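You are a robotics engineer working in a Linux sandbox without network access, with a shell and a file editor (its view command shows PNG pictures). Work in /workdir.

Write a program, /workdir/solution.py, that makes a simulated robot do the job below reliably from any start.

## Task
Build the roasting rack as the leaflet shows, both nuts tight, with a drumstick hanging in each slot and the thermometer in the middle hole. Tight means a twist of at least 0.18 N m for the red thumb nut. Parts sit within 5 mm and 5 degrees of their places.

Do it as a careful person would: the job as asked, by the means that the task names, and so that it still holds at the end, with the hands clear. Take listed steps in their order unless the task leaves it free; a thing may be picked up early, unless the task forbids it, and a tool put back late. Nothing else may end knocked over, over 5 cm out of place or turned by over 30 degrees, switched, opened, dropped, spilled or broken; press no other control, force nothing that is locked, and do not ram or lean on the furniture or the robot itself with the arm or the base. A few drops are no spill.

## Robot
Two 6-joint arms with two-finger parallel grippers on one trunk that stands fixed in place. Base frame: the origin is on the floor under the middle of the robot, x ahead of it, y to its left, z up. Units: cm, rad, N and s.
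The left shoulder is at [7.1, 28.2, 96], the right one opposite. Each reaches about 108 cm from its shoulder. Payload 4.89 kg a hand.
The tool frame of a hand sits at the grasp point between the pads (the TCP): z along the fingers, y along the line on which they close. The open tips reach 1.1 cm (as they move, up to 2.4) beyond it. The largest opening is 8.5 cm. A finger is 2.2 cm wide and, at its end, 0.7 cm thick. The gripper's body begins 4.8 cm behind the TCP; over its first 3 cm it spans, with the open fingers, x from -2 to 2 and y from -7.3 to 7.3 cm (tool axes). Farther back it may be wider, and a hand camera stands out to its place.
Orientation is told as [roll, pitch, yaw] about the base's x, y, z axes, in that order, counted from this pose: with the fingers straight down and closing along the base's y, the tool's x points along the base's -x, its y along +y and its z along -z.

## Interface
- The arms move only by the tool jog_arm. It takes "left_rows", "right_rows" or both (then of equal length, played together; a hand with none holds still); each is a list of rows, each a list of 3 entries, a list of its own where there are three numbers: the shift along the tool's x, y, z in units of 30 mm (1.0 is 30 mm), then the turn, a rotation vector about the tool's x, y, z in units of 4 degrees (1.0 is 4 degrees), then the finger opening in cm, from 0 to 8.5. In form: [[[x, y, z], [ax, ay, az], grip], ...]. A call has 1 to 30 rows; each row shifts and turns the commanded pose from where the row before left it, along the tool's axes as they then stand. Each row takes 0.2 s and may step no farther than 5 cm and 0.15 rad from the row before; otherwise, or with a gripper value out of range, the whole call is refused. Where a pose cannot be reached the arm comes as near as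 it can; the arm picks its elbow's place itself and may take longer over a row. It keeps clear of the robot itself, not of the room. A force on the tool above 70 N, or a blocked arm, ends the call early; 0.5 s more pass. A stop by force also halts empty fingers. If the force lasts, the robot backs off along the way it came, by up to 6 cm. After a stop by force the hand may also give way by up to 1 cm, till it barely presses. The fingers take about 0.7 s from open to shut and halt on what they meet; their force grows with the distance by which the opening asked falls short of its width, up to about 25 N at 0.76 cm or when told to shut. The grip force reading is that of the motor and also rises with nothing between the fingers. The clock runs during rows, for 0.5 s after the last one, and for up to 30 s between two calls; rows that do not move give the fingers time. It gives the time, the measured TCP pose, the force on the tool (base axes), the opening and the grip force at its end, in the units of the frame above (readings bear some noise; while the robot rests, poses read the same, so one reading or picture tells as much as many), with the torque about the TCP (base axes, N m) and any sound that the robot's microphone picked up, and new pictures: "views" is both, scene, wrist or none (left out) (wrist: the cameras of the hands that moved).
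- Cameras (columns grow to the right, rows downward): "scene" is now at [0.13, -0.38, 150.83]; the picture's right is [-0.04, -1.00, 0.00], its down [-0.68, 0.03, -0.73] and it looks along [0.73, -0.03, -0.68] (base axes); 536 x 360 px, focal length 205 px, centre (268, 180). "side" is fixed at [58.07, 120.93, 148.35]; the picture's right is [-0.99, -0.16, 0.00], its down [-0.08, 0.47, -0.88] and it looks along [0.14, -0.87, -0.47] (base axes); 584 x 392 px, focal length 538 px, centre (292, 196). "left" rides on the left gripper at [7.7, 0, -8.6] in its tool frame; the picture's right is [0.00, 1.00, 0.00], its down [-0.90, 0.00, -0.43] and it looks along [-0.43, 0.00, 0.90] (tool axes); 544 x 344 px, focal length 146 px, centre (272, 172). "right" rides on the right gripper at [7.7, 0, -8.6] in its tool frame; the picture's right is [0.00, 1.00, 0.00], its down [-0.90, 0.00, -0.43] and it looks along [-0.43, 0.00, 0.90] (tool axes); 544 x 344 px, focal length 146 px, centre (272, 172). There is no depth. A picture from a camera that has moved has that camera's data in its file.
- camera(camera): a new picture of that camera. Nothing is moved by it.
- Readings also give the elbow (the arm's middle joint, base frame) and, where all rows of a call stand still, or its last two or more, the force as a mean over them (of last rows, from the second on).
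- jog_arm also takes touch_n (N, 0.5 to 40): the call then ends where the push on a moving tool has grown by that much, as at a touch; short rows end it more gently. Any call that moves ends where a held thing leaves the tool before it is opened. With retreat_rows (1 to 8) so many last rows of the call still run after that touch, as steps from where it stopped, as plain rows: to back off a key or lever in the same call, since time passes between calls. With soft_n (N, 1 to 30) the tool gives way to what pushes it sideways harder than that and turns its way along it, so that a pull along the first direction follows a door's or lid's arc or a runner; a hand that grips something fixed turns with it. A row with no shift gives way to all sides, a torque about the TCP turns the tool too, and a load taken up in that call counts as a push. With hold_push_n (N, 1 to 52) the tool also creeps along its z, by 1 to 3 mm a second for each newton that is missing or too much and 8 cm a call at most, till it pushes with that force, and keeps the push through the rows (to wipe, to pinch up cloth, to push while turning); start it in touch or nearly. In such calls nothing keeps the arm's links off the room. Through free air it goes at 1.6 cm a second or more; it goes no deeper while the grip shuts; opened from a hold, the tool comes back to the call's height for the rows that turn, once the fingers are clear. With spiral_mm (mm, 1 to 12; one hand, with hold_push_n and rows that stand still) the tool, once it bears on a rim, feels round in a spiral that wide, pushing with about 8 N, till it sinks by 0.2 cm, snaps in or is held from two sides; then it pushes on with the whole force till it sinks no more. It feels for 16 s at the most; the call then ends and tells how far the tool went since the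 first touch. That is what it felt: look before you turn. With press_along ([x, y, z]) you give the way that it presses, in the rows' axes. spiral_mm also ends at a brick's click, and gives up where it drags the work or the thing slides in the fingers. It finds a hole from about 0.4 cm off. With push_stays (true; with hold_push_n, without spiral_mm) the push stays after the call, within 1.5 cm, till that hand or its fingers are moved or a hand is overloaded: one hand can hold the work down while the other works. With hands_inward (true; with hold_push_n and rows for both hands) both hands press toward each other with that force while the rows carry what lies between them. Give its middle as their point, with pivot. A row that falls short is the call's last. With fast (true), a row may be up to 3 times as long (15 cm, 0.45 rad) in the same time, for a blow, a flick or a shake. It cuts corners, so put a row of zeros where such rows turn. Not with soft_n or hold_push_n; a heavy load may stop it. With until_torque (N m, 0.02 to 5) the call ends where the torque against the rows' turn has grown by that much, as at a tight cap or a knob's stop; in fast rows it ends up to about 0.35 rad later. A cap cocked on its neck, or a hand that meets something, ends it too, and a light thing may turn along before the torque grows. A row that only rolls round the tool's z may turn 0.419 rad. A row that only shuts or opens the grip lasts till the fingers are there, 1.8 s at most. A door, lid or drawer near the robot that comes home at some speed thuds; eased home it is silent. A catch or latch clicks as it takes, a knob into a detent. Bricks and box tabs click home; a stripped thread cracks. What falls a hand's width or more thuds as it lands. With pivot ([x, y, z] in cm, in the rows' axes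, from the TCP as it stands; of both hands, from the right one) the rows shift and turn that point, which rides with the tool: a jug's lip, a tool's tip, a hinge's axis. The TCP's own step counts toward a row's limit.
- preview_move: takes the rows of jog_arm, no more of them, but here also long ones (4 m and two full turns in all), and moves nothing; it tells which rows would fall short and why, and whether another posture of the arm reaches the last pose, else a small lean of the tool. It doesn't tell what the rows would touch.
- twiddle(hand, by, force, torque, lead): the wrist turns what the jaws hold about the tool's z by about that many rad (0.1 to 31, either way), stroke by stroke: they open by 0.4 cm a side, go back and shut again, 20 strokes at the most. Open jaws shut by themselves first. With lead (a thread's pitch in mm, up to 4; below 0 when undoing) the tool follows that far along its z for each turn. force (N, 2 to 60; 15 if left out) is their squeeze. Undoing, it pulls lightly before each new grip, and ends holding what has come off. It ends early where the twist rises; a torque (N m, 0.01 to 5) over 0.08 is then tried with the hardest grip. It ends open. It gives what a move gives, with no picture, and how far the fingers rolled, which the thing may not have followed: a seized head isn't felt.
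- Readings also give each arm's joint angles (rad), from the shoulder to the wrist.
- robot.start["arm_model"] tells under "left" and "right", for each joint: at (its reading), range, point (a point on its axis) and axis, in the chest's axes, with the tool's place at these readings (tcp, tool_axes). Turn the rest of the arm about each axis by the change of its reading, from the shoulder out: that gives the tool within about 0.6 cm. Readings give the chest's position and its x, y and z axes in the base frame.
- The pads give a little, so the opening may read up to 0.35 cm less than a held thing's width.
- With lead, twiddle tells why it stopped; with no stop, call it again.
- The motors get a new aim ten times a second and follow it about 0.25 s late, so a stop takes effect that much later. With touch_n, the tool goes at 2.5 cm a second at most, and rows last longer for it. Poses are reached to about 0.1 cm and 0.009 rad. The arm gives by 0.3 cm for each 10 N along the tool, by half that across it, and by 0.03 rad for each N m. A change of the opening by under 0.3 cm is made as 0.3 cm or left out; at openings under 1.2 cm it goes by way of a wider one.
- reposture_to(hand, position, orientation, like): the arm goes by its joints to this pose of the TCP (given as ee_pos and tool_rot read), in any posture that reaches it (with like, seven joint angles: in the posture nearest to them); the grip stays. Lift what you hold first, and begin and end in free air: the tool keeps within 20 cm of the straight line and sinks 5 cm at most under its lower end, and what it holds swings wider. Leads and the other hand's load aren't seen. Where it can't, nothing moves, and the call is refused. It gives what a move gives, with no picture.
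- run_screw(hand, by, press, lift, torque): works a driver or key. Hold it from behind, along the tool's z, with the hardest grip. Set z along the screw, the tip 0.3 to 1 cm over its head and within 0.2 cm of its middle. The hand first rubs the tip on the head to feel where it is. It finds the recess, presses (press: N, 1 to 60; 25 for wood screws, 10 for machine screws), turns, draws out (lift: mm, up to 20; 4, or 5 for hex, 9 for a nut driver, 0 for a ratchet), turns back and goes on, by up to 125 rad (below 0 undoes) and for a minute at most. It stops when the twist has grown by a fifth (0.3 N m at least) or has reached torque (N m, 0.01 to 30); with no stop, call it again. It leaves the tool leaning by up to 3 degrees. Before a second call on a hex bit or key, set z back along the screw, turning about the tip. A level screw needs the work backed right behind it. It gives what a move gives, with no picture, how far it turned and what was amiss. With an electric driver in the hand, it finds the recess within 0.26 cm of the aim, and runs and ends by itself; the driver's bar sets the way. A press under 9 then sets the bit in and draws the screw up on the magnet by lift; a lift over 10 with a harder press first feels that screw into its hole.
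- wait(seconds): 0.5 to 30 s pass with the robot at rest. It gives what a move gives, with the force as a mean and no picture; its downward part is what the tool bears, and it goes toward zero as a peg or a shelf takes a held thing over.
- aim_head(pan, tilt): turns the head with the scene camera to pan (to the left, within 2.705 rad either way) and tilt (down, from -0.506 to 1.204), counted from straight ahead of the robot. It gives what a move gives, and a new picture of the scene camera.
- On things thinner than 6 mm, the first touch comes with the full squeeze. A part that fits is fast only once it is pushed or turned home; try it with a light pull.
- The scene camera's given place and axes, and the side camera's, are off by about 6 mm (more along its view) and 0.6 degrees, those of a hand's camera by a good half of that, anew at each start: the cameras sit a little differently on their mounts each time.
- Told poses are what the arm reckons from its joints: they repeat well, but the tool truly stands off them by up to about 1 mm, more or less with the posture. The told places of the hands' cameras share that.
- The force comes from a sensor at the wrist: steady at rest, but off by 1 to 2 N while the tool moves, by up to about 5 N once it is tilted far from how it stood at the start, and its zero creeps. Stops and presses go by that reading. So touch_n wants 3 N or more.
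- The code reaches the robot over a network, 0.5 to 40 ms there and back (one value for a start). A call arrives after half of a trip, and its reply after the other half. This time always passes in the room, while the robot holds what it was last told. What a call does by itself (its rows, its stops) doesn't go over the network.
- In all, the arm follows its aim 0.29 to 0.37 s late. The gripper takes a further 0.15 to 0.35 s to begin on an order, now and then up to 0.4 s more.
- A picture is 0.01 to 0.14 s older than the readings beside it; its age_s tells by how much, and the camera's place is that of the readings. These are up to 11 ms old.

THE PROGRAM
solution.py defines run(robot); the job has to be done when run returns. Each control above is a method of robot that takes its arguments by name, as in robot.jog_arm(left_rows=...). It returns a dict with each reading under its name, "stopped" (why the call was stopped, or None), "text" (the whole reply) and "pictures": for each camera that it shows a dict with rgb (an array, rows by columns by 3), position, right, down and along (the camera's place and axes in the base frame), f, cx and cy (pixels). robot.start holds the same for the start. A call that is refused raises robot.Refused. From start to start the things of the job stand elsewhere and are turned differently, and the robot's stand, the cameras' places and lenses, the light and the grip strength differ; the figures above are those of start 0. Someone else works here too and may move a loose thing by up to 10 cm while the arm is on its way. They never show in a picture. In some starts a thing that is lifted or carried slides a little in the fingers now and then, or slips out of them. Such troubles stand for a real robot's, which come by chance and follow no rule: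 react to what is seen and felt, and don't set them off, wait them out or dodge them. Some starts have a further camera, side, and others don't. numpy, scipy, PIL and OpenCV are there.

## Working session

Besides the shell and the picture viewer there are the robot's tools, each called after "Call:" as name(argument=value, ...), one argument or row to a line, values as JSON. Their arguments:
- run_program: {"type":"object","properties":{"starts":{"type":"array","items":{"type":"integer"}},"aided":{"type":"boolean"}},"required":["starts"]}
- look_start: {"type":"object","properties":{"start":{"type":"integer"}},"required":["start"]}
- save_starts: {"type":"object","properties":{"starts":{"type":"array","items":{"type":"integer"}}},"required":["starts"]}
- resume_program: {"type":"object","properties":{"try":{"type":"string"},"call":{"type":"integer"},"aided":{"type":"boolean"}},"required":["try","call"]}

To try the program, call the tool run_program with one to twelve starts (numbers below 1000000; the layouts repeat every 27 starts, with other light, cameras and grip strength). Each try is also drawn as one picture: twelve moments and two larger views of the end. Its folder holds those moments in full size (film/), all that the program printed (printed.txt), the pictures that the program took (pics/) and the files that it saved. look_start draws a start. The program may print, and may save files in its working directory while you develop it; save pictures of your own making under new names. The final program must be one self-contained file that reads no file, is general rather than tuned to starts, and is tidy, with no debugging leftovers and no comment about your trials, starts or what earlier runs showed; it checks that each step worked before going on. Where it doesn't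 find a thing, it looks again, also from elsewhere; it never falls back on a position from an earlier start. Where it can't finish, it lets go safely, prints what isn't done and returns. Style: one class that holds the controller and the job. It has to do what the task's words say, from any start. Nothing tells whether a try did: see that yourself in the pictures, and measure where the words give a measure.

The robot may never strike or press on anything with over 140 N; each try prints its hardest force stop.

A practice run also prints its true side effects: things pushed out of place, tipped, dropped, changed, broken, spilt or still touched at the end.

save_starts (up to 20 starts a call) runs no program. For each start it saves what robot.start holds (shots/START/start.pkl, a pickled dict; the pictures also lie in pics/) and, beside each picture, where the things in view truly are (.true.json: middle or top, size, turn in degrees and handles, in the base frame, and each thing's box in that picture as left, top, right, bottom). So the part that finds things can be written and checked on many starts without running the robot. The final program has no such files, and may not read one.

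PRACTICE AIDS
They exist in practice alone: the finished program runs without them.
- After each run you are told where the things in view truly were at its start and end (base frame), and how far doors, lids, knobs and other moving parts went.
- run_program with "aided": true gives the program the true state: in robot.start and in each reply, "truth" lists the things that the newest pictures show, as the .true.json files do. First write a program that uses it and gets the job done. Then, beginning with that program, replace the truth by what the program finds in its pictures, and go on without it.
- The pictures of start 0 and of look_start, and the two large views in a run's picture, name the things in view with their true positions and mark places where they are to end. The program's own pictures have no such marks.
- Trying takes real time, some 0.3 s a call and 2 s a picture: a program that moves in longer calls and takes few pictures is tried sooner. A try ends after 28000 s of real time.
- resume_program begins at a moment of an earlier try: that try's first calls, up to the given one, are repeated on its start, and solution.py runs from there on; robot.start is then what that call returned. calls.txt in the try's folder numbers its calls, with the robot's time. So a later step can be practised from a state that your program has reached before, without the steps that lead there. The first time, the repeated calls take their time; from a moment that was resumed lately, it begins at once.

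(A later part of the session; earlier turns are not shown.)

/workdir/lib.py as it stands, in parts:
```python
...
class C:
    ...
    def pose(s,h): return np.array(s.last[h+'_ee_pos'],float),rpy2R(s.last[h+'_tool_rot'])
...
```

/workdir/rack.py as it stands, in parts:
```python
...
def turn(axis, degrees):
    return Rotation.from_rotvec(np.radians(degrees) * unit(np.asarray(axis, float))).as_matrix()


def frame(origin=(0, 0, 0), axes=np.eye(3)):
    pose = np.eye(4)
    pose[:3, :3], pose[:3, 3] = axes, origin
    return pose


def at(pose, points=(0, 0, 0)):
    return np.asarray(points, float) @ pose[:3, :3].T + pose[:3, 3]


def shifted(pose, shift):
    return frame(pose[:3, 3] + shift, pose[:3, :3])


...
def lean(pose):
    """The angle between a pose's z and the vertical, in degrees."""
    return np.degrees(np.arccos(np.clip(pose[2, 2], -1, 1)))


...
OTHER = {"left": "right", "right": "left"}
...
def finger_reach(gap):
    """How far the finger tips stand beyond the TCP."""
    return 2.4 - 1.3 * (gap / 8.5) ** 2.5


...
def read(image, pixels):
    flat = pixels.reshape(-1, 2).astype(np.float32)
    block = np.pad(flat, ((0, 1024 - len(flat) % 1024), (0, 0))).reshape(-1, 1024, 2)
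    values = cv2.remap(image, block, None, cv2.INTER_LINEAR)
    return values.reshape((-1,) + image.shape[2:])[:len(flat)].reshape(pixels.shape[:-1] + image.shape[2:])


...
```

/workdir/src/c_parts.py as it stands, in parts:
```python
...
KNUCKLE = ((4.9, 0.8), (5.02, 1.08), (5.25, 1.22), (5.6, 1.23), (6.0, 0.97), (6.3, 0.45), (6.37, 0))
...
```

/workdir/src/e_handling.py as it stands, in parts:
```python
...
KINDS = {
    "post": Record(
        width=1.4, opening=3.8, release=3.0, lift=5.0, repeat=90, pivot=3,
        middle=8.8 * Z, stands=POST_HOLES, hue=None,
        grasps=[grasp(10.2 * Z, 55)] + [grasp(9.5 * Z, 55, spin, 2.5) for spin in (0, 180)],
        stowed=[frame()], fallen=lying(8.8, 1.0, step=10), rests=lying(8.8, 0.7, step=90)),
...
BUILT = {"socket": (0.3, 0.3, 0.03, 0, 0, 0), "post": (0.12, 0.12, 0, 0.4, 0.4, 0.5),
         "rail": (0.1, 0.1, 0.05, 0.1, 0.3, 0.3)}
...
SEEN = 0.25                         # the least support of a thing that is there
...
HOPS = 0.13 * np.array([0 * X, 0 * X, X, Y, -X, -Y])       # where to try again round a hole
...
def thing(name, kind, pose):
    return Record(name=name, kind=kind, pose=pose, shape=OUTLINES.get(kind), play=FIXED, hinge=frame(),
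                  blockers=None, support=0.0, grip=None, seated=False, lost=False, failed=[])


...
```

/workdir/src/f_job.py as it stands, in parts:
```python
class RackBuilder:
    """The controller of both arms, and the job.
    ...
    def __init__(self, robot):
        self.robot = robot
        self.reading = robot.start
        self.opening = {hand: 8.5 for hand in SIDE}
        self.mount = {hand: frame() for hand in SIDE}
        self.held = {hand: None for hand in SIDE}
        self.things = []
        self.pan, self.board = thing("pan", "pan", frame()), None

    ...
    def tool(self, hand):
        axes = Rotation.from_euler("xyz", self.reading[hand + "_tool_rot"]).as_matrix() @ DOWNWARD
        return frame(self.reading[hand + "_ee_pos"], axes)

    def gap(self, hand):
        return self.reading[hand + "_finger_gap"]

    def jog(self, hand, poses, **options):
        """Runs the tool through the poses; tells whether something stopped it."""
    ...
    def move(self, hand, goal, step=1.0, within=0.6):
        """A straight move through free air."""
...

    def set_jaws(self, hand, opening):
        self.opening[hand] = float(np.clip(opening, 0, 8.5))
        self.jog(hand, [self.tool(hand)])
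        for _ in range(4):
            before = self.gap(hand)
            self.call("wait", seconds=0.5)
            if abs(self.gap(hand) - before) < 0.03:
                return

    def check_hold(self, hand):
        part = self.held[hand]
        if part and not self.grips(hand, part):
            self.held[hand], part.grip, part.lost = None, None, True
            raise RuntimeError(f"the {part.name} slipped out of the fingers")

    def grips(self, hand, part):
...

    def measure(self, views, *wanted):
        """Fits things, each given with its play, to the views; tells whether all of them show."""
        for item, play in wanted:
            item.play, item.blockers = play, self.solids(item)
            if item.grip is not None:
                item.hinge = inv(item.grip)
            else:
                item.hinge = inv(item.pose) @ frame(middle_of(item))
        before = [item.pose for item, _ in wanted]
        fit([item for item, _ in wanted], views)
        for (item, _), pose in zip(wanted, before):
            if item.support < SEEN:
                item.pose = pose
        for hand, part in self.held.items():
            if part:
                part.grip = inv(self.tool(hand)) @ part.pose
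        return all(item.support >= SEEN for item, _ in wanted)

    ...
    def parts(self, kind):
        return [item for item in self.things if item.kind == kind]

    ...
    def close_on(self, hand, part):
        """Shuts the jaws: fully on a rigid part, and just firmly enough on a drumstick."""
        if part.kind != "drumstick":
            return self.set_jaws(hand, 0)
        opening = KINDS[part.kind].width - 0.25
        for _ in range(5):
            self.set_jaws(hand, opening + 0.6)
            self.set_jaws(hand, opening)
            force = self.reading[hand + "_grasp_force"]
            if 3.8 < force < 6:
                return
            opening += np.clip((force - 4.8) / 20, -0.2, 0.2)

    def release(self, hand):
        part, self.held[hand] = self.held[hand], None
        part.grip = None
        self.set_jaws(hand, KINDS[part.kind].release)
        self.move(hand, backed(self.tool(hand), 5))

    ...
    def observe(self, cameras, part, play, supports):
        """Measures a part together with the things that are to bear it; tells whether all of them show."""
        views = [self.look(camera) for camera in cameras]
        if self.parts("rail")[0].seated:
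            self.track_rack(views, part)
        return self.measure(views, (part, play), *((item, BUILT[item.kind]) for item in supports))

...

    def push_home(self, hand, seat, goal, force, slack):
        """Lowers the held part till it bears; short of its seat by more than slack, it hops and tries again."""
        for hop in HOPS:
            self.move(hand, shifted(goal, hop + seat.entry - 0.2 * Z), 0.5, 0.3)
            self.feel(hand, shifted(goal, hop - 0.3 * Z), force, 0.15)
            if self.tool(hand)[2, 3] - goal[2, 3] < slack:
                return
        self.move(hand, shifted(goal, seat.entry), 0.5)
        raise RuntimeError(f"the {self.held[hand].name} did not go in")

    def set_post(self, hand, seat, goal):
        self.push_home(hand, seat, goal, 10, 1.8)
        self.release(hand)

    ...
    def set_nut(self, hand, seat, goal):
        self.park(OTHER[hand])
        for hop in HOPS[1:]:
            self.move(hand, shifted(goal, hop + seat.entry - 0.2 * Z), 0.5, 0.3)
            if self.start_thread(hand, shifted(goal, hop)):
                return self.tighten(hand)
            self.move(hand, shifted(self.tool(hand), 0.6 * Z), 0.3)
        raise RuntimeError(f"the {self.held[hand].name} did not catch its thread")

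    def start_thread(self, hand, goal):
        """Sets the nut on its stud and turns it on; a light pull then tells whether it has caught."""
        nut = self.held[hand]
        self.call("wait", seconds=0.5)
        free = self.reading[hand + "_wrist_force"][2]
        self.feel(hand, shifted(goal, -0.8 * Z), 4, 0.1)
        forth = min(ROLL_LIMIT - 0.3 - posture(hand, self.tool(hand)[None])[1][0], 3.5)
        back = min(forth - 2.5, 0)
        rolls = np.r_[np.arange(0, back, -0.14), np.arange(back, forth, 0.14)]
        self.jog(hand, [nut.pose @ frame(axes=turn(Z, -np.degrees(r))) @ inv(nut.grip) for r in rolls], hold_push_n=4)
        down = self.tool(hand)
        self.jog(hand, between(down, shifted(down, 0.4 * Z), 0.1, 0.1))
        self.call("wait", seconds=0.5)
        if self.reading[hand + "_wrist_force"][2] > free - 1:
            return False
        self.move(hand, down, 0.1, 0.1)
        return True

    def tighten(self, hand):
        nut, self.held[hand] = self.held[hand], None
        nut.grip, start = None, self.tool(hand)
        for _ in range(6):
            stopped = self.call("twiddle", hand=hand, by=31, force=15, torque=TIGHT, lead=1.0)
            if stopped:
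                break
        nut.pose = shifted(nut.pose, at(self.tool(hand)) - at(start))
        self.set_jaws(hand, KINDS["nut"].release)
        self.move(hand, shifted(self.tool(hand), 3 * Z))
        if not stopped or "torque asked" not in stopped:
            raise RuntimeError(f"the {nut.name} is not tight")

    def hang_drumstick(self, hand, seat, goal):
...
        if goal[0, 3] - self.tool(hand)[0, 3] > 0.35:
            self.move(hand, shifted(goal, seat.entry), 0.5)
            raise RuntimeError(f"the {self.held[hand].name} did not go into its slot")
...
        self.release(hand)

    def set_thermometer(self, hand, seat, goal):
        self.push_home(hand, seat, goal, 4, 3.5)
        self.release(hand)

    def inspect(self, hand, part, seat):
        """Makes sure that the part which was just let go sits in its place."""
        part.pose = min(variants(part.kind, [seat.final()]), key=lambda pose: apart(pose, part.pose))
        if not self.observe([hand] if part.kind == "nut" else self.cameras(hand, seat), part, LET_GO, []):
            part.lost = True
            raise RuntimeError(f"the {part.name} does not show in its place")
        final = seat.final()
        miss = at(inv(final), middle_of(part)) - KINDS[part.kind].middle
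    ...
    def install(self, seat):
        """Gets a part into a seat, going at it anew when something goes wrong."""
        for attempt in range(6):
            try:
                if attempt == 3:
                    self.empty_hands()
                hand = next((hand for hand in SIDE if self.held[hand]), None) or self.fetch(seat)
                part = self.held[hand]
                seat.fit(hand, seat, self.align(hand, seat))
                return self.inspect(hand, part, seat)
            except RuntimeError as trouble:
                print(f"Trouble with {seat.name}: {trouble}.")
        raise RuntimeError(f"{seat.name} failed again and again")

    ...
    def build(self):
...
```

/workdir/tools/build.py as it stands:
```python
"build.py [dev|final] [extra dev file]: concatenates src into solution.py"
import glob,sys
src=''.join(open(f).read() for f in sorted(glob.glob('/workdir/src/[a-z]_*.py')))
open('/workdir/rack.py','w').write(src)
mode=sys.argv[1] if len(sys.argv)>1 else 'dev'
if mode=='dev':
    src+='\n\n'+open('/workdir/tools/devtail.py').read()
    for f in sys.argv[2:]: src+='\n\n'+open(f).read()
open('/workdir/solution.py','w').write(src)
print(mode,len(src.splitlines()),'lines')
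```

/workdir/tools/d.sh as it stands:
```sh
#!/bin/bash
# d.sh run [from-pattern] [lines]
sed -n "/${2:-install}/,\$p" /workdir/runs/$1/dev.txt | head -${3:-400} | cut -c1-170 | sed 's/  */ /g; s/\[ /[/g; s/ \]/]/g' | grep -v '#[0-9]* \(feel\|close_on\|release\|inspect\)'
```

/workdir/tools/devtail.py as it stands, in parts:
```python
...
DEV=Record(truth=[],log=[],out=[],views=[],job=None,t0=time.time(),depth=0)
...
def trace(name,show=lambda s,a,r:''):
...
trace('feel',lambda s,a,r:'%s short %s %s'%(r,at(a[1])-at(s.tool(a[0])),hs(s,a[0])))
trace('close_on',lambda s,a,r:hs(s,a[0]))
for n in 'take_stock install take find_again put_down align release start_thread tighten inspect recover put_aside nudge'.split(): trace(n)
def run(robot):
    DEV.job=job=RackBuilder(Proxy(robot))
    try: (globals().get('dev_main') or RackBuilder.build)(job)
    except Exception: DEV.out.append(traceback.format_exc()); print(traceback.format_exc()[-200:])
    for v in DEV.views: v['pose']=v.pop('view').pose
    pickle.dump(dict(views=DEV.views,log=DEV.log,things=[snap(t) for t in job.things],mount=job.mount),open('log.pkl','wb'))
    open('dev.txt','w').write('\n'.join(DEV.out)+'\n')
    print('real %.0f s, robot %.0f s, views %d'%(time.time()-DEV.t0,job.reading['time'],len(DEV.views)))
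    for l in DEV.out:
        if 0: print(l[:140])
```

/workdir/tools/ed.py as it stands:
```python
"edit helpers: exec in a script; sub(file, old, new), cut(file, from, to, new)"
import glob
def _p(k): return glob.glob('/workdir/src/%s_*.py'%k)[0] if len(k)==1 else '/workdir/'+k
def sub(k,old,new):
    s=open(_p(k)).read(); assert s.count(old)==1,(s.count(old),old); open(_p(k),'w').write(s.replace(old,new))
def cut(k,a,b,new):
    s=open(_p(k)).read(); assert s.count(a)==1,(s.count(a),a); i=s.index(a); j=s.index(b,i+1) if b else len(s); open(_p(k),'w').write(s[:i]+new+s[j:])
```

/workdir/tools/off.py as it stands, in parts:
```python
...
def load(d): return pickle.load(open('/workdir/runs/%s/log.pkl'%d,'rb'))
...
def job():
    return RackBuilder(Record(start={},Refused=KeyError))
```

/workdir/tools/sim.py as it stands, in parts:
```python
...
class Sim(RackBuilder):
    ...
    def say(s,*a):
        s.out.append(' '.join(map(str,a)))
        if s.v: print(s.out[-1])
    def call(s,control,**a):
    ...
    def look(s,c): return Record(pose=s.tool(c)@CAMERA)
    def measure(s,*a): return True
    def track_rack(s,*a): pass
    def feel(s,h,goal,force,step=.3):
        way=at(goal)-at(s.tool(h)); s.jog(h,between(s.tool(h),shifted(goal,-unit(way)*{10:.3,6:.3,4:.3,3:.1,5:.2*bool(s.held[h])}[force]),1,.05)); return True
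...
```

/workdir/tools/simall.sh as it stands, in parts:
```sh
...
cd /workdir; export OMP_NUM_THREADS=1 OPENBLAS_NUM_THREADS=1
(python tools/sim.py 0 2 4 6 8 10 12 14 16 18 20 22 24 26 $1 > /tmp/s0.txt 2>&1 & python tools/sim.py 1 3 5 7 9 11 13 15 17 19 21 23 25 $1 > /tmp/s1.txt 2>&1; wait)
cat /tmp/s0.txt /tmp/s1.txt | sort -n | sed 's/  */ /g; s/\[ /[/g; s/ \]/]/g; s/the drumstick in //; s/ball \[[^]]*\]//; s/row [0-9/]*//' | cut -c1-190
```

```bash
cd /workdir && python - <<'EOF'
exec(open('/workdir/tools/ed.py').read())
# lower threshold for things known to be there
sub('f','def measure(self, views, *wanted):','def measure(self, views, *wanted, least=SEEN):')
sub('f','            if item.support < SEEN:\n                item.pose = pose','            if item.support < least:\n                item.pose = pose')
sub('f','return all(item.support >= SEEN for item, _ in wanted)','return all(item.support >= least for item, _ in wanted)')
sub('f','''        return self.measure(views, (part, play), *((item, BUILT[item.kind]) for item in supports))''','''        return self.measure(views, (part, play), *((item, BUILT[item.kind]) for item in supports),
                            least=SEEN if part.grip is None else SEEN / 2)''')
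sub('tools/sim.py','def measure(s,*a): return True','def measure(s,*a,**k): return True')
cut('f','    def set_jaws(self','    def check_hold','''    def set_jaws(self, hand, opening):
        self.opening[hand] = float(np.clip(opening, 0, 8.5))
        if self.jog(hand, [self.tool(hand)]):
            self.jog(hand, [self.tool(hand)])
        for _ in range(4):
            before = self.gap(hand)
            self.call("wait", seconds=0.5)
            if abs(self.gap(hand) - before) < 0.05:
                return

    def force(self, hand):
        self.call("wait", seconds=0.7)
        return np.array(self.reading[hand + "_wrist_force"])

''')
cut('f','        opening = KINDS[part.kind].width - 0.25','    def release(','''        for _ in range(6):
            self.set_jaws(hand, self.soft_grip + 0.7)
            self.set_jaws(hand, self.soft_grip)
            force = self.reading[hand + "_grasp_force"]
            if 3.2 < force < 6:
                return
            self.soft_grip = np.clip(self.soft_grip + np.clip((force - 4.6) / 35, -0.1, 0.1), 3.7, 4.2)

''')
sub('f','''        self.things = []
''','''        self.soft_grip = 4.0            # the opening that holds a drumstick without denting it
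        self.hop = 0.14 * X
        self.things = []
''')
cut('e','HOPS = ','TIGHT = ','')
cut('f','    def push_home(self','    def set_post','''    def hops(self, count):
        """Offsets at which to try a hole: its measured place first, then round about it."""
        yield 0 * X
        for _ in range(count - 1):
            self.hop = turn(Z, 137) @ self.hop
            yield self.hop

    def push_home(self, hand, seat, goal, force, slack):
        """Lowers the held part till it bears; short of its seat by more than slack, it hops and tries again."""
        for hop in self.hops(5):
            self.move(hand, shifted(goal, hop + seat.entry - 0.2 * Z), 0.5, 0.3)
            self.feel(hand, shifted(goal, hop - 0.3 * Z), force, 0.15)
            if self.tool(hand)[2, 3] - goal[2, 3] < slack:
                return
        self.move(hand, shifted(goal, seat.entry), 0.5)
        raise RuntimeError(f"the {self.held[hand].name} did not go in")

''')
sub('f','for hop in HOPS[1:]:','for hop in self.hops(3):')
sub('f','''        self.call("wait", seconds=0.5)
        free = self.reading[hand + "_wrist_force"][2]
''','''        free = self.force(hand)
''')
sub('f','''        self.call("wait", seconds=0.5)
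        if self.reading[hand + "_wrist_force"][2] > free - 1:
''','''        if (free - self.force(hand))[2] < 1.5:
''')
sub('f','shifted(down, 0.4 * Z), 0.1, 0.1)','shifted(down, 0.5 * Z), 0.1, 0.1)')
sub('f','if attempt == 3:','if attempt in (2, 4):')
sub('f','for attempt in range(6):','for attempt in range(7):')
sub('f','''        self.feel(hand, shifted(goal, -0.2 * Z), 3, 0.12)
        self.release(hand)
''','''        self.feel(hand, shifted(goal, -0.2 * Z), 3, 0.12)
        self.release(hand)
        self.nudge(hand, seat)

    def nudge(self, hand, seat):
        """Pushes a hanging drumstick by its knuckle, with shut fingers, to the end of its slot."""
        axes = self.tool(hand)[:3, :3]
        edge = finger_reach(0) * axes[:, 2] + 1.1 * axes[:, 0]
        goal = frame(at(seat.final(), (-1.4, 0, KNUCKLE[0][0] + 0.35)) - edge, axes)
        self.set_jaws(hand, 0)
        self.move(hand, shifted(goal, -3.5 * X), within=0.3)
        self.feel(hand, goal, 3, 0.25)
        self.move(hand, shifted(goal, -3.5 * X), 0.7)
''')
sub('tools/devtail.py',"trace('close_on',","""trace('force',lambda s,a,r:r)
_sj=RackBuilder.set_jaws
def sj(s,h,o):
    _sj(s,h,o)
    if 3.5<o<4.3 and o!=3.8: say('jaws %.2f gap %s/%s'%(o,s.gap(h),s.reading[h+'_grasp_force']))
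RackBuilder.set_jaws=sj
_inst=RackBuilder.install
def inst(s,seat):
    s.call('wait',seconds=.5); DEV.snaps[seat.name]=dict(call=s.robot.n,things=[dict(name=t.name,kind=t.kind,pose=t.pose.tolist(),seated=t.seated) for t in s.things],mount={h:m.tolist() for h,m in s.mount.items()},opening=dict(s.opening))
    return _inst(s,seat)
RackBuilder.install=inst; DEV.snaps={}
def peek(s,h,tag):
    s.robot.camera(camera=OTHER[h]); T=DEV.new; c=at(s.tool(h))
    d=min([u for u in T if 'drum' in u['name']],key=lambda u:abs(u['centre'][1]-c[1])+abs(u['centre'][2]-88),default=None); r=[u['centre'] for u in T if 'rail' in u['name']]
    if d and r: say('peek',tag,np.subtract(d['centre'],r[0]),'tilt',d['tilt'],'rail',r[0])
def peeked(name):
    f=getattr(RackBuilder,name)
    def g(s,h,*a,**k):
        p=s.held[h]; on=name=='nudge' or (p and p.kind=='drumstick' and lean(p.pose)<30)
        if on and name=='release': peek(s,h,'held')
        r=f(s,h,*a,**k)
        if on: peek(s,h,name)
        return r
    setattr(RackBuilder,name,g)
peeked('release'); peeked('nudge')
trace('close_on',""")
sub('tools/devtail.py',"pickle.dump(dict(views=DEV.views,","pickle.dump(dict(snaps=DEV.snaps,views=DEV.views,")
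sub('tools/d.sh',r"\(feel\|close_on\|release\|inspect\)",r"\(feel\|close_on\|release\|inspect\|force\|nudge\|align\)")
EOF
cat > tools/resume.py <<'EOF'
"resume.py RUN 'seat name' [last seat name]: builds a dev solution that goes on from that seat; prints the call number"
import pickle,sys,subprocess
S=pickle.load(open('/workdir/runs/%s/log.pkl'%sys.argv[1],'rb'))['snaps']; name=[k for k in S if sys.argv[2] in k][0]; s=S[name]
open('/tmp/res.py','w').write('''
def dev_main(job):
    s=%r
    job.mount={h:np.array(m) for h,m in s['mount'].items()}; job.opening=s['opening']
    for t in s['things']:
        x=thing(t['name'],t['kind'],np.array(t['pose'])); x.seated=t['seated']; job.things.append(x)
    job.pan,job.board=job.parts('pan')[0],job.parts('board')[0]
    seats=job.seats
    def rest():
        on=False
        for seat in seats():
            on=on or seat.name==%r
            if on: yield seat
            if on and %r in seat.name: return
    job.seats=rest; job.take_stock=lambda:None; job.build()
'''%(s,name,(sys.argv[3:] or ['none'])[0]))
subprocess.run(['python','/workdir/tools/build.py','dev','/tmp/res.py']); print(name,'call',s['call'])
EOF
python tools/sim.py 26 3 | cut -c1-200; python tools/build.py dev
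```

```text
26 [89.23 11.  ] 373s cpu 27 low -0.01 the drumstick in slot 2 take/close_on/set_jaws right tray ball [-0.75 -2.7   1.74  0.36] row 1/2 relays 0  
3 [84.23  6.  ] 370s cpu 30 low 0.09 the drumstick in slot 5 take/close_on/set_jaws left tray ball [-0.75  2.45  1.82  0.36] row 0/2 relays 0  
dev 1543 lines
```

```bash
cd /workdir && wc -l src/*.py && cat src/f_job.py
```

```text
  195 src/a_geometry.py
   89 src/b_shapes.py
  120 src/c_parts.py
  146 src/d_vision.py
  116 src/e_handling.py
  764 src/f_job.py
 1430 total


class RackBuilder:
    """The controller of both arms, and the job.

    A step that goes wrong raises RuntimeError and is tried anew; a missing thing raises LookupError.
    """

    def __init__(self, robot):
        self.robot = robot
        self.reading = robot.start
        self.opening = {hand: 8.5 for hand in SIDE}
        self.mount = {hand: frame() for hand in SIDE}
        self.held = {hand: None for hand in SIDE}
        self.soft_grip = 4.0            # the opening that holds a drumstick without denting it
        self.hop = 0.14 * X
        self.things = []
        self.pan, self.board = thing("pan", "pan", frame()), None

    # Readings and plain moves

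    def call(self, control, **arguments):
        """Runs a control of the robot and tells why it was stopped, if it was."""
        try:
            self.reading = getattr(self.robot, control)(**arguments)
        except self.robot.Refused as refusal:
            raise RuntimeError(f"{control} was refused: {refusal}") from refusal
        for hand, part in self.held.items():
            if part:
                part.pose = self.tool(hand) @ part.grip
        return self.reading["stopped"]

    def tool(self, hand):
        axes = Rotation.from_euler("xyz", self.reading[hand + "_tool_rot"]).as_matrix() @ DOWNWARD
        return frame(self.reading[hand + "_ee_pos"], axes)

    def gap(self, hand):
        return self.reading[hand + "_finger_gap"]

    def jog(self, hand, poses, **options):
        """Runs the tool through the poses; tells whether something stopped it."""
        for first in range(0, len(poses), 30):
            way = [self.tool(hand), *poses[first:first + 30]]
            if norm(at(way[1]) - at(way[0])) > 4.9 or norm(swing(way[0], way[1])) > 0.148:
                return True
            rows = [[(at(inv(a), at(b)) / 3).tolist(), (np.degrees(swing(a, b)) / 4).tolist(), self.opening[hand]]
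                    for a, b in zip(way, way[1:])]
            stopped = self.call("jog_arm", **{hand + "_rows": rows}, **options)
            self.check_hold(hand)
            if stopped:
                return True
        return False

    def move(self, hand, goal, step=1.0, within=0.6):
        """A straight move through free air."""
        for _ in range(4):
            stopped = self.jog(hand, straight(hand, self.tool(hand), goal, step))
            miss = apart(self.tool(hand), goal)
            if miss < within:
                return
            if stopped and norm(self.reading[hand + "_wrist_force"]) > 15:
                break
        if miss > 1.0:
            raise RuntimeError(f"the {hand} arm was held up")

    def feel(self, hand, goal, force, step=0.3):
        """A straight move that ends at a touch; tells whether there was one."""
        return self.jog(hand, between(self.tool(hand), goal, step, 0.05), touch_n=force)

    def set_jaws(self, hand, opening):
        self.opening[hand] = float(np.clip(opening, 0, 8.5))
        if self.jog(hand, [self.tool(hand)]):
            self.jog(hand, [self.tool(hand)])
        for _ in range(4):
            before = self.gap(hand)
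            self.call("wait", seconds=0.5)
            if abs(self.gap(hand) - before) < 0.05:
                return

    def force(self, hand):
        self.call("wait", seconds=0.7)
        return np.array(self.reading[hand + "_wrist_force"])

    def check_hold(self, hand):
        part = self.held[hand]
        if part and not self.grips(hand, part):
            self.held[hand], part.grip, part.lost = None, None, True
            raise RuntimeError(f"the {part.name} slipped out of the fingers")

    def grips(self, hand, part):
        return abs(self.gap(hand) - KINDS[part.kind].width) < 0.7 and self.reading[hand + "_grasp_force"] > 1

    # Keeping clear

    def solids(self, *but):
        return np.vstack([box((0, 0, 0))] + [placed(SOLIDS[t.kind], t.pose) for t in self.things
                                             if t not in but and not t.lost])

    def arm_solids(self, hand):
        pose = self.tool(hand)[None]
        return as_solids(np.vstack([carried(hand_balls(self.gap(hand)), pose)[0], posture(hand, pose)[2][0]]))

    def room(self, hand, poses, gap, *but, load=None, other_arm=True):
        """For each pose of the tool, the least clearance of arm and load; -9 where it is out of reach."""
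        spare, roll, arm = posture(hand, poses)
        room = np.full(len(poses), -9.0)
        able = (spare > 0.1) & (np.abs(roll) < ROLL_LIMIT)
        if able.any():
            balls = hand_balls(gap)
            if load:
                balls = np.vstack([balls, as_balls(placed(SOLIDS[load.kind], load.grip))])
            balls = np.concatenate([carried(balls, poses[able]), arm[able]], 1)
            room[able] = clearance(balls, self.solids(load, *but))
            if other_arm:
                between_arms = clearance(balls, self.arm_solids(OTHER[hand])) - ARM_MARGIN + MARGIN
                room[able] = np.minimum(room[able], between_arms)
        return room

    def route(self, hand, goal, margin=MARGIN):
        """Poses that lead to the goal by clear, straight legs, or None."""
        ends, gap, load = np.array([self.tool(hand), goal]), self.opening[hand], self.held[hand]
        at_ends = self.room(hand, ends, gap, load=load)
        if at_ends[1] < -0.1:
            return None
        stops = [shifted(end, shift) for end in ends
                 for shift in ((0, 0, 5), (0, 0, 12), (0, 0, 22), (-7, 0, 1), (-14, 0, 4), (-10, 0, 14), (-20, 0, 20))]
        stops += [backed(end, 9) for end in ends] + [PARK[hand]]
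        stops += [frame((x, y * SIDE[hand], 112), aim(25)) for x, y in ((60, 15), (72, 35))]
        stops = np.concatenate([ends, np.array(stops)[self.room(hand, np.array(stops), gap, load=load) > 1]])

        def is_clear(a, b):
            poses = straight(hand, stops[a], stops[b], 2.0)
            needed = [min(room - 0.3, 0.6 * room) + 0.05 * margin * np.array([apart(pose, end) for pose in poses])
                      for room, end in zip(at_ends, ends)]
            return np.all(self.room(hand, poses, gap, load=load) >= np.minimum(margin, np.minimum(*needed)))

        lengths = np.array([[8 + apart(a, b) for b in stops] for a in stops])
        cleared = set()
        while True:
            before = dijkstra(lengths, indices=0, return_predecessors=True)[1]
            if before[1] < 0:
                return None
            path = [1]
            while path[0]:
                path.insert(0, before[path[0]])
            for leg in zip(path, path[1:]):
                if leg not in cleared and not is_clear(*leg):
                    lengths[leg] = np.inf
                    break
                cleared.add(leg)
            else:
                return stops[path[1:]]

    def go(self, hand, goal, within=0.6):
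        """Takes the tool to the goal round all that is known; the other arm makes way if it has to."""
        other = OTHER[hand]
        legs = self.route(hand, goal)
        if legs is None and not self.held[other] and apart(self.tool(other), PARK[other]) > 3:
            self.follow(other, self.route(other, PARK[other], 1.5), 1.0)
            legs = self.route(hand, goal)
        self.follow(hand, self.route(hand, goal, 0.8) if legs is None else legs, within)

    def follow(self, hand, legs, within):
        if legs is None:
            raise RuntimeError(f"the {hand} arm has no clear way")
        step = 2.0 if self.held[hand] else 3.5
        for leg in legs[:-1]:
            self.move(hand, leg, step, 1.0)
        self.move(hand, legs[-1], step, within)

    def park(self, hand):
        if apart(self.tool(hand), PARK[hand]) > 3:
            self.go(hand, PARK[hand], 1.0)

    # Looking

    def look(self, camera):
        self.call("wait", seconds=0.5)
        picture = self.robot.camera(camera=camera)["pictures"][camera]
        axes = Rotation.from_matrix(np.column_stack([picture[k] for k in ("right", "down", "along")])).as_matrix()
        view = Record(rgb=cv2.GaussianBlur(picture["rgb"].astype(np.float32) / 255, (0, 0), 0.6), slopes={},
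                      f=picture["f"], centre=np.array([picture["cx"], picture["cy"]]) - 0.5,
                      pose=frame(picture["position"], axes) @ self.mount.get(camera, frame()),
                      free=np.zeros(picture["rgb"].shape[:2], np.float32),
                      other_arm=np.vstack([self.arm_solids(hand) for hand in SIDE if hand != camera]))
        view.free[3:-3, 3:-3] = 1
        if camera in SIDE:
            mask_fingers(view, self.tool(camera), self.gap(camera))
        return view

    def look_from(self, hand, poses):
        """Views from those of the poses that the hand can get to."""
        views = []
        for pose in poses:
            if self.room(hand, pose[None], self.opening[hand], other_arm=False)[0] > MARGIN:
                self.go(hand, pose, 1.0)
                views.append(self.look(hand))
        return views

    def measure(self, views, *wanted, least=SEEN):
        """Fits things, each given with its play, to the views; tells whether all of them show."""
        for item, play in wanted:
            item.play, item.blockers = play, self.solids(item)
            if item.grip is not None:
                item.hinge = inv(item.grip)
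            else:
                item.hinge = inv(item.pose) @ frame(middle_of(item))
        before = [item.pose for item, _ in wanted]
        fit([item for item, _ in wanted], views)
        for (item, _), pose in zip(wanted, before):
            if item.support < least:
                item.pose = pose
        for hand, part in self.held.items():
            if part:
                part.grip = inv(self.tool(hand)) @ part.pose
        return all(item.support >= least for item, _ in wanted)

    def search(self, kind, views, poses, spots, *but, play=RESTING, span=3.0, count=1):
        """The best showing things of a kind that lie as one of the poses does, near one of the spots."""
        step = min(span / 7, 0.4)
        shifts = grid((-span, span, step), (-span, span, step), 0)
        blockers, hits, tried, found = self.solids(*but), [], [], []
        for spot in spots:
            for pose in poses:
                pose = shifted(pose, spot)
                rates = rate(nearest(views, spot), OUTLINES[kind], pose, shifts, blockers=blockers)
                hits.append((rates.max(), shifted(pose, shifts[rates.argmax()])))
        for _, pose in sorted(hits, key=lambda hit: -hit[0]):
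            item = thing(kind, kind, pose)
            if len(tried) < 6 + 3 * count and all(apart(pose, other) > 3 for other in tried):
                if kind not in KINDS or is_plausible(item, views, blockers):
                    tried.append(pose)
                    item.play, item.blockers, item.hinge = play, blockers, inv(pose) @ frame(middle_of(item))
                    fit([item], nearest(views, at(pose)))
                    found.append(item)
        chosen = []
        for item in sorted(found, key=lambda item: -item.support):
            taken = any(norm(middle_of(item) - middle_of(other)) < (12 if kind == "tray" else 2.4) for other in chosen)
            if item.support >= SEEN and not taken and len(chosen) < count:
                item.name = f"{kind} {len(chosen) + 1}" if count > 1 else kind
                chosen.append(item)
        return chosen

    def search_board(self, kind, views, poses, *but, spots=None, **options):
        """A search at the given spots of the board, or all over and around it."""
        if spots is None:
            spots = grid((-BOARD[0] - 2, BOARD[0] + 3, 6), (-BOARD[1] - 1, BOARD[1] + 3, 6), 0)
        spots = at(self.board.pose, spots)
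        if kind in KINDS and KINDS[kind].hue:
            points = spots[:, None] + grid((-3, 3, 1), (-3, 3, 1), (0, 2, 1))
            votes = sum(coloured(view, points, KINDS[kind].hue)[0].astype(int) for view in views)
            spots = spots[votes.max(1) >= 2]
        poses = [frame(axes=self.board.pose[:3, :3]) @ pose for pose in poses]
        return self.search(kind, views, poses, spots, *but, **options)

    # Taking stock

    def locate_pan(self, views, spots, yaws, step):
        """Searches for the pan round the spots, in height as well; tells whether it shows."""
        shifts, hits = step * grid((-4, 4, 1), (-4, 4, 1), (-7, 7, 1.4)), []
        for spot, yaw in itertools.product(spots, yaws):
            pose = frame(spot, turn(Z, yaw) @ self.pan.pose[:3, :3])
            rates = rate(views, pan_outline, pose, shifts, 2.0)
            hits.append((rates.max(), shifted(pose, shifts[rates.argmax()])))
        pans = [thing("pan", "pan", pose) for _, pose in sorted(hits, key=lambda hit: -hit[0])[:4]]
        for pan in pans:
            pan.play = (3, 3, 3, 0, 0, 8)
            fit([pan], views, (4, 4, 3, 3, 2, 2, 1.4, 1.4))
        best = max(pans, key=lambda pan: pan.support)
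        if best.support > 0.3:
            self.pan = best
        return best.support > 0.3

    def find_pan(self):
        views = []
        for ahead, inward, tilt in ((0, 0, 0), (12, 15, 15), (0, 15, 35)):
            for hand, side in SIDE.items():
                self.move(hand, frame(at(PARK[hand]) + (ahead, -side * inward, 0), aim(tilt)), 3.5, 1.0)
            views += [self.look(camera) for camera in ("left", "right", "scene")]
            if self.locate_pan(views, grid((66, 105, 13), (-26, 26, 13), 80), (-8, 0, 8), 1.5):
                return
        raise LookupError("the pan was not found")

    def overview(self, hand, back=0.0):
        """Views of one half of the board from above, with the camera turned all ways."""
        side = SIDE[hand]
        spots = ((-14, 34, 24, 20, 0), (-2, 30, 21, 0, 0), (-8, 24, 21, 0, -90),
                 (-10, 8, 21, 0, 0), (-8, 14, 21, 0, 90), (0, 20, 22, 30, 150))
        views = self.look_from(hand, [frame(at(self.pan.pose, (x - back, side * y, z)), aim(tilt, 0, side * spin))
                                      for x, y, z, tilt, spin in spots])
        self.park(hand)
        return views

    def calibrate(self, hand, views):
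        """Fits the place of a hand's camera, and the pan's, to views of the pan; tells whether they agree."""
        if not self.locate_pan(views, [at(self.pan.pose)], (-2, 0, 2), 0.7):
            return False
        self.pan.play, mount = (1, 1, 1, 0, 0, 2), frame()
        for self.pan.shape in (pan_outline, sockets_outline):
            mount = mount @ fit([self.pan], views, (4, 4, 3, 3, 2, 2, 1.4, 1, 1, 0.7, 0.7), MOUNT)
        if self.pan.support < 0.45 or apart(mount, frame()) > 1.7:
            return False
        self.mount[hand] = mount
        return True

    def take_stock(self):
        """Finds the whole kit, and where the hands' cameras truly sit."""
        self.find_pan()
< truncated lines 317-468 >
...in self.parts(seat.kind):
                if part.lost:
                    self.find_again(part)
            plan = self.plan(seat)
            hand = plan.take.hand
            try:
                taken = self.take(hand, plan.part, inv(plan.part.pose) @ plan.take.tool)
            except RuntimeError:
                plan.part.failed += [] if plan.part.lost else [plan.take.key]
                raise
            if taken:
                if plan.stop is None:
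                    return hand
                self.put_down(hand, plan.stop)
        raise RuntimeError(f"no {seat.kind} could be taken")

    def take(self, hand, part, grasp):
        """Looks twice on the way in, then grips and lifts; tells False if the part was not where expected."""
        how = KINDS[part.kind]
        self.opening[hand] = how.opening
        for distance, allowed in ((6.5, 1.5), (3.5, 0.4)):
            before = middle_of(part)
            self.go(hand, backed(part.pose @ grasp, distance), 0.3)
            view, standing = self.look(hand), part.kind in ("post", "thermometer") and lean(part.pose) < 10
            if not self.measure([view], (part, STANDING if standing else RESTING)) or not is_plausible(part, [view], self.solids(part)):
                part.lost = True
                return False
            if norm(middle_of(part) - before) > allowed:
                return False
        goal = part.pose @ grasp
        self.move(hand, backed(goal, 3), within=0.3)
        self.feel(hand, goal, 5, 0.5)
        if apart(self.tool(hand), goal) < 0.7:
            self.close_on(hand, part)
        if not self.grips(hand, part):
            self.set_jaws(hand, how.opening)
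            self.move(hand, backed(self.tool(hand), 4))
            part.lost = True
            return False
        miss = at(inv(self.tool(hand)), at(goal)) * (1, 0, 1)
        spin = min(variants(part.kind, [frame()]), key=lambda spin: abs((grasp[:3, 1] @ spin[:3, 1]) - 1))
        self.held[hand], part.grip = part, frame(miss) @ inv(grasp) @ spin
        self.move(hand, shifted(self.tool(hand), how.lift * Z), 0.7)
        return True

    def close_on(self, hand, part):
        """Shuts the jaws: fully on a rigid part, and just firmly enough on a drumstick."""
        if part.kind != "drumstick":
            return self.set_jaws(hand, 0)
        for _ in range(6):
            self.set_jaws(hand, self.soft_grip + 0.7)
            self.set_jaws(hand, self.soft_grip)
            force = self.reading[hand + "_grasp_force"]
            if 3.2 < force < 6:
                return
            self.soft_grip = np.clip(self.soft_grip + np.clip((force - 4.6) / 35, -0.1, 0.1), 3.7, 4.2)

    def release(self, hand):
        part, self.held[hand] = self.held[hand], None
        part.grip = None
        self.set_jaws(hand, KINDS[part.kind].release)
        self.move(hand, backed(self.tool(hand), 5))

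    def tool_for(self, hand, poses, entry):
        """The pose of the tool that has the held part at one of these poses."""
        part = self.held[hand]
        way = self.easiest(hand, part, poses, inv(part.grip), KINDS[part.kind].release, entry, 2.4)
        if way.cost == np.inf:
            raise RuntimeError(f"the {part.name} cannot be brought to its place as it is held")
        return way.tool

    def put_down(self, hand, rest):
        part = self.held[hand]
        goal = self.tool_for(hand, [rest], 3 * Z)
        self.go(hand, shifted(goal, 2 * Z), 0.3)
        self.feel(hand, shifted(goal, -0.5 * Z), 4, 0.15)
        self.release(hand)
        part.pose = min(variants(part.kind, [rest]), key=lambda pose: apart(pose, part.pose))

    # Fitting a part to its seat

    def track_rack(self, views, *but):
        """Follows the rack, which may slide on the board, by its rail; all that is on it moves along."""
        rail = self.parts("rail")[0]
        poses = [frame(axes=turn(Z, a) @ rail.pose[:3, :3]) for a in np.arange(-2, 2.1, 0.5)]
        for found in self.search("rail", views, poses, [at(rail.pose)], rail, *but, play=LEVEL, span=1.0):
            motion = found.pose @ inv(rail.pose)
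            for item in self.things:
                if item.seated:
                    item.pose = motion @ item.pose

    def observe(self, cameras, part, play, supports):
        """Measures a part together with the things that are to bear it; tells whether all of them show."""
        views = [self.look(camera) for camera in cameras]
        if self.parts("rail")[0].seated:
            self.track_rack(views, part)
        return self.measure(views, (part, play), *((item, BUILT[item.kind]) for item in supports),
                            least=SEEN if part.grip is None else SEEN / 2)

    def align(self, hand, seat):
        """Brings the held part just before its seat, while the cameras see the two together.

        Returns the pose of the tool that has it seated.
        """
        part = self.held[hand]
        self.go(hand, shifted(self.tool_for(hand, seat.poses(), seat.entry), seat.entry + seat.standoff), 0.3)
        if OTHER[hand] in self.cameras(hand, seat):
            self.opening[OTHER[hand]] = 2.0
            self.watch(OTHER[hand], seat.points(), part, eyes=[at(self.tool(hand) @ CAMERA)])
        in_hand = (0.5, 0.1, 0.5, 0.4, KINDS[part.kind].pivot, 0.4)
        for attempt in range(4):
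            supports = [] if attempt and part.kind == "rail" else seat.supports
            if not self.observe(self.cameras(hand, seat), part, in_hand, supports):
                raise RuntimeError(f"the {part.name} or its place does not show")
            goal = self.tool_for(hand, seat.poses(), seat.entry)
            if attempt and apart(self.tool(hand), shifted(goal, seat.entry)) < 0.4:
                break
            self.move(hand, shifted(goal, seat.entry), 0.7, 0.3)
        return goal

    def cameras(self, hand, seat):
        return [hand, OTHER[hand]] if len(seat.points()) else [hand]

    def hops(self, count):
        """Offsets at which to try a hole: its measured place first, then round about it."""
        yield 0 * X
        for _ in range(count - 1):
            self.hop = turn(Z, 137) @ self.hop
            yield self.hop

    def push_home(self, hand, seat, goal, force, slack):
        """Lowers the held part till it bears; short of its seat by more than slack, it hops and tries again."""
        for hop in self.hops(5):
            self.move(hand, shifted(goal, hop + seat.entry - 0.2 * Z), 0.5, 0.3)
            self.feel(hand, shifted(goal, hop - 0.3 * Z), force, 0.15)
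            if self.tool(hand)[2, 3] - goal[2, 3] < slack:
                return
        self.move(hand, shifted(goal, seat.entry), 0.5)
        raise RuntimeError(f"the {self.held[hand].name} did not go in")

    def set_post(self, hand, seat, goal):
        self.push_home(hand, seat, goal, 10, 1.8)
        self.release(hand)

    def set_rail(self, hand, seat, goal):
        self.push_home(hand, seat, goal, 6, 0.35)
        self.release(hand)

    def set_nut(self, hand, seat, goal):
        self.park(OTHER[hand])
        for hop in self.hops(3):
            self.move(hand, shifted(goal, hop + seat.entry - 0.2 * Z), 0.5, 0.3)
            if self.start_thread(hand, shifted(goal, hop)):
                return self.tighten(hand)
            self.move(hand, shifted(self.tool(hand), 0.6 * Z), 0.3)
        raise RuntimeError(f"the {self.held[hand].name} did not catch its thread")

    def start_thread(self, hand, goal):
        """Sets the nut on its stud and turns it on; a light pull then tells whether it has caught."""
        nut = self.held[hand]
        free = self.force(hand)
        self.feel(hand, shifted(goal, -0.8 * Z), 4, 0.1)
        forth = min(ROLL_LIMIT - 0.3 - posture(hand, self.tool(hand)[None])[1][0], 3.5)
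        back = min(forth - 2.5, 0)
        rolls = np.r_[np.arange(0, back, -0.14), np.arange(back, forth, 0.14)]
        self.jog(hand, [nut.pose @ frame(axes=turn(Z, -np.degrees(r))) @ inv(nut.grip) for r in rolls], hold_push_n=4)
        down = self.tool(hand)
        self.jog(hand, between(down, shifted(down, 0.5 * Z), 0.1, 0.1))
        if (free - self.force(hand))[2] < 1.5:
            return False
        self.move(hand, down, 0.1, 0.1)
        return True

    def tighten(self, hand):
        nut, self.held[hand] = self.held[hand], None
        nut.grip, start = None, self.tool(hand)
        for _ in range(6):
            stopped = self.call("twiddle", hand=hand, by=31, force=15, torque=TIGHT, lead=1.0)
            if stopped:
                break
        nut.pose = shifted(nut.pose, at(self.tool(hand)) - at(start))
        self.set_jaws(hand, KINDS["nut"].release)
        self.move(hand, shifted(self.tool(hand), 3 * Z))
        if not stopped or "torque asked" not in stopped:
            raise RuntimeError(f"the {nut.name} is not tight")

    def hang_drumstick(self, hand, seat, goal):
        self.feel(hand, shifted(goal, Z + 0.2 * X), 5, 0.3)
        if goal[0, 3] - self.tool(hand)[0, 3] > 0.35:
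            self.move(hand, shifted(goal, seat.entry), 0.5)
            raise RuntimeError(f"the {self.held[hand].name} did not go into its slot")
        self.feel(hand, shifted(goal, -0.2 * Z), 3, 0.12)
        self.release(hand)
        self.nudge(hand, seat)

    def nudge(self, hand, seat):
        """Pushes a hanging drumstick by its knuckle, with shut fingers, to the end of its slot."""
        axes = self.tool(hand)[:3, :3]
        edge = finger_reach(0) * axes[:, 2] + 1.1 * axes[:, 0]
        goal = frame(at(seat.final(), (-1.4, 0, KNUCKLE[0][0] + 0.35)) - edge, axes)
        self.set_jaws(hand, 0)
        self.move(hand, shifted(goal, -3.5 * X), within=0.3)
        self.feel(hand, goal, 3, 0.25)
        self.move(hand, shifted(goal, -3.5 * X), 0.7)

    def set_thermometer(self, hand, seat, goal):
        self.push_home(hand, seat, goal, 4, 3.5)
        self.release(hand)

    def inspect(self, hand, part, seat):
        """Makes sure that the part which was just let go sits in its place."""
        part.pose = min(variants(part.kind, [seat.final()]), key=lambda pose: apart(pose, part.pose))
        if not self.observe([hand] if part.kind == "nut" else self.cameras(hand, seat), part, LET_GO, []):
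            part.lost = True
            raise RuntimeError(f"the {part.name} does not show in its place")
        final = seat.final()
        miss = at(inv(final), middle_of(part)) - KINDS[part.kind].middle
        if norm(miss) > seat.allowed or lean(inv(final) @ part.pose) > 6:
            raise RuntimeError(f"the {part.name} does not sit right")
        part.pose, part.seated = shifted(part.pose, -miss[2] * Z), True

    def install(self, seat):
        """Gets a part into a seat, going at it anew when something goes wrong."""
        for attempt in range(7):
            try:
                if attempt in (2, 4):
                    self.empty_hands()
                hand = next((hand for hand in SIDE if self.held[hand]), None) or self.fetch(seat)
                part = self.held[hand]
                seat.fit(hand, seat, self.align(hand, seat))
                return self.inspect(hand, part, seat)
            except RuntimeError as trouble:
                print(f"Trouble with {seat.name}: {trouble}.")
        raise RuntimeError(f"{seat.name} failed again and again")

    def empty_hands(self):
        """Puts what a hand holds down on the board, at the nearest place that it can get to."""
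        for hand, part in self.held.items():
            for rest in self.resting_places(part) if part else []:
                with contextlib.suppress(RuntimeError):
                    if self.held[hand]:
                        self.put_down(hand, rest)

    def stand_clear(self):
        self.empty_hands()
        for hand in SIDE:
            with contextlib.suppress(RuntimeError):
                self.park(hand)

    # The job

    def seats(self):
        """The places to fill, in the leaflet's order.

        Each tells the part's final pose, the poses to bring it to, the way back out from there,
        the points that have to be seen, the things that bear it, and the step that fits it.
        """
        pan, rail, posts = self.pan, self.parts("rail")[0], self.parts("post")

        def seat(name, kind, base, fit, supports, entry, poses=(frame(),), final=frame(), points=(0.2 * Z,),
                 standoff=0 * Z, grasps=None, allowed=0.6):
            return Record(name=name, kind=kind, fit=fit, supports=supports, entry=entry, standoff=standoff, grasps=grasps, allowed=allowed,
                          poses=lambda: [base() @ pose for pose in poses], final=lambda: base() @ final,
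                          points=lambda: at(base(), points))

        def on(item, point):
            return lambda: frame(at(item.pose, point), levelled(pan.pose)[:3, :3])

        def across_posts():
            right, left = sorted((at(post.pose, (POST_SHOULDER + RAIL_THICKNESS) * Z) for post in posts), key=lambda p: p[1])
            return frame((left + right) / 2, turn(Z, np.degrees(np.arctan2(right[0] - left[0], left[1] - right[1]))))

        for socket in self.parts("socket")[::-1]:
            yield seat("the post in the " + socket.name, "post", on(socket, -SOCKET_DEPTH * Z), self.set_post, [socket],
                       3.9 * Z, points=(3.3 * Z, 4.0 * Z), standoff=0.8 * Z)
        yield seat("the rail", "rail", across_posts, self.set_rail, posts, 1.7 * Z,
                   points=np.zeros((0, 3)), standoff=0.5 * Z - 6 * X)
        for hand, side in reversed(SIDE.items()):
            yield seat(f"the {hand} nut", "nut", on(rail, (0, side * POST_SPAN, STUD)), self.set_nut, [rail], 0.8 * Z,
                       [frame(axes=turn(Y, -a)) for a in (0, 1.5, 3, 4.5)], frame(-STUD * Z), points=(0.2 * Z, 2.4 * Z),
                       standoff=0.8 * Z, grasps=1, allowed=1.0)
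        neck = frame(-KNUCKLE[0][0] * Z)
        for number in (2, 1, 0, 3, 4, 5):
            yield seat(f"the drumstick in slot {number + 1}", "drumstick", on(rail, (SLOT_END - 0.62, SLOTS[number], 0)),
                       self.hang_drumstick, [rail], Z - 4 * X, [frame(axes=turn(Y, a)) @ neck for a in range(0, 16, 3)], neck,
                       points=(0.2 * Z, -3 * X + 1.3 * Z), standoff=-X)
        yield seat("the thermometer", "thermometer", on(rail, PROBE_HOLE), self.set_thermometer, [rail], 7.4 * Z,
                   points=(0.2 * Z, 1.2 * Z), standoff=1.2 * Z)

    def build(self):
        undone, seats = ["the whole rack"], []
        try:
            self.take_stock()
            seats = self.seats()
            for seat in seats:
                undone = [seat.name]
                self.install(seat)
            print("The rack is built.")
        except (RuntimeError, LookupError) as trouble:
            print(f"Stopped, as {trouble}. Not done: {', '.join(undone + [seat.name for seat in seats])}.")
        self.stand_clear()


def run(robot):
    RackBuilder(robot).build()
```

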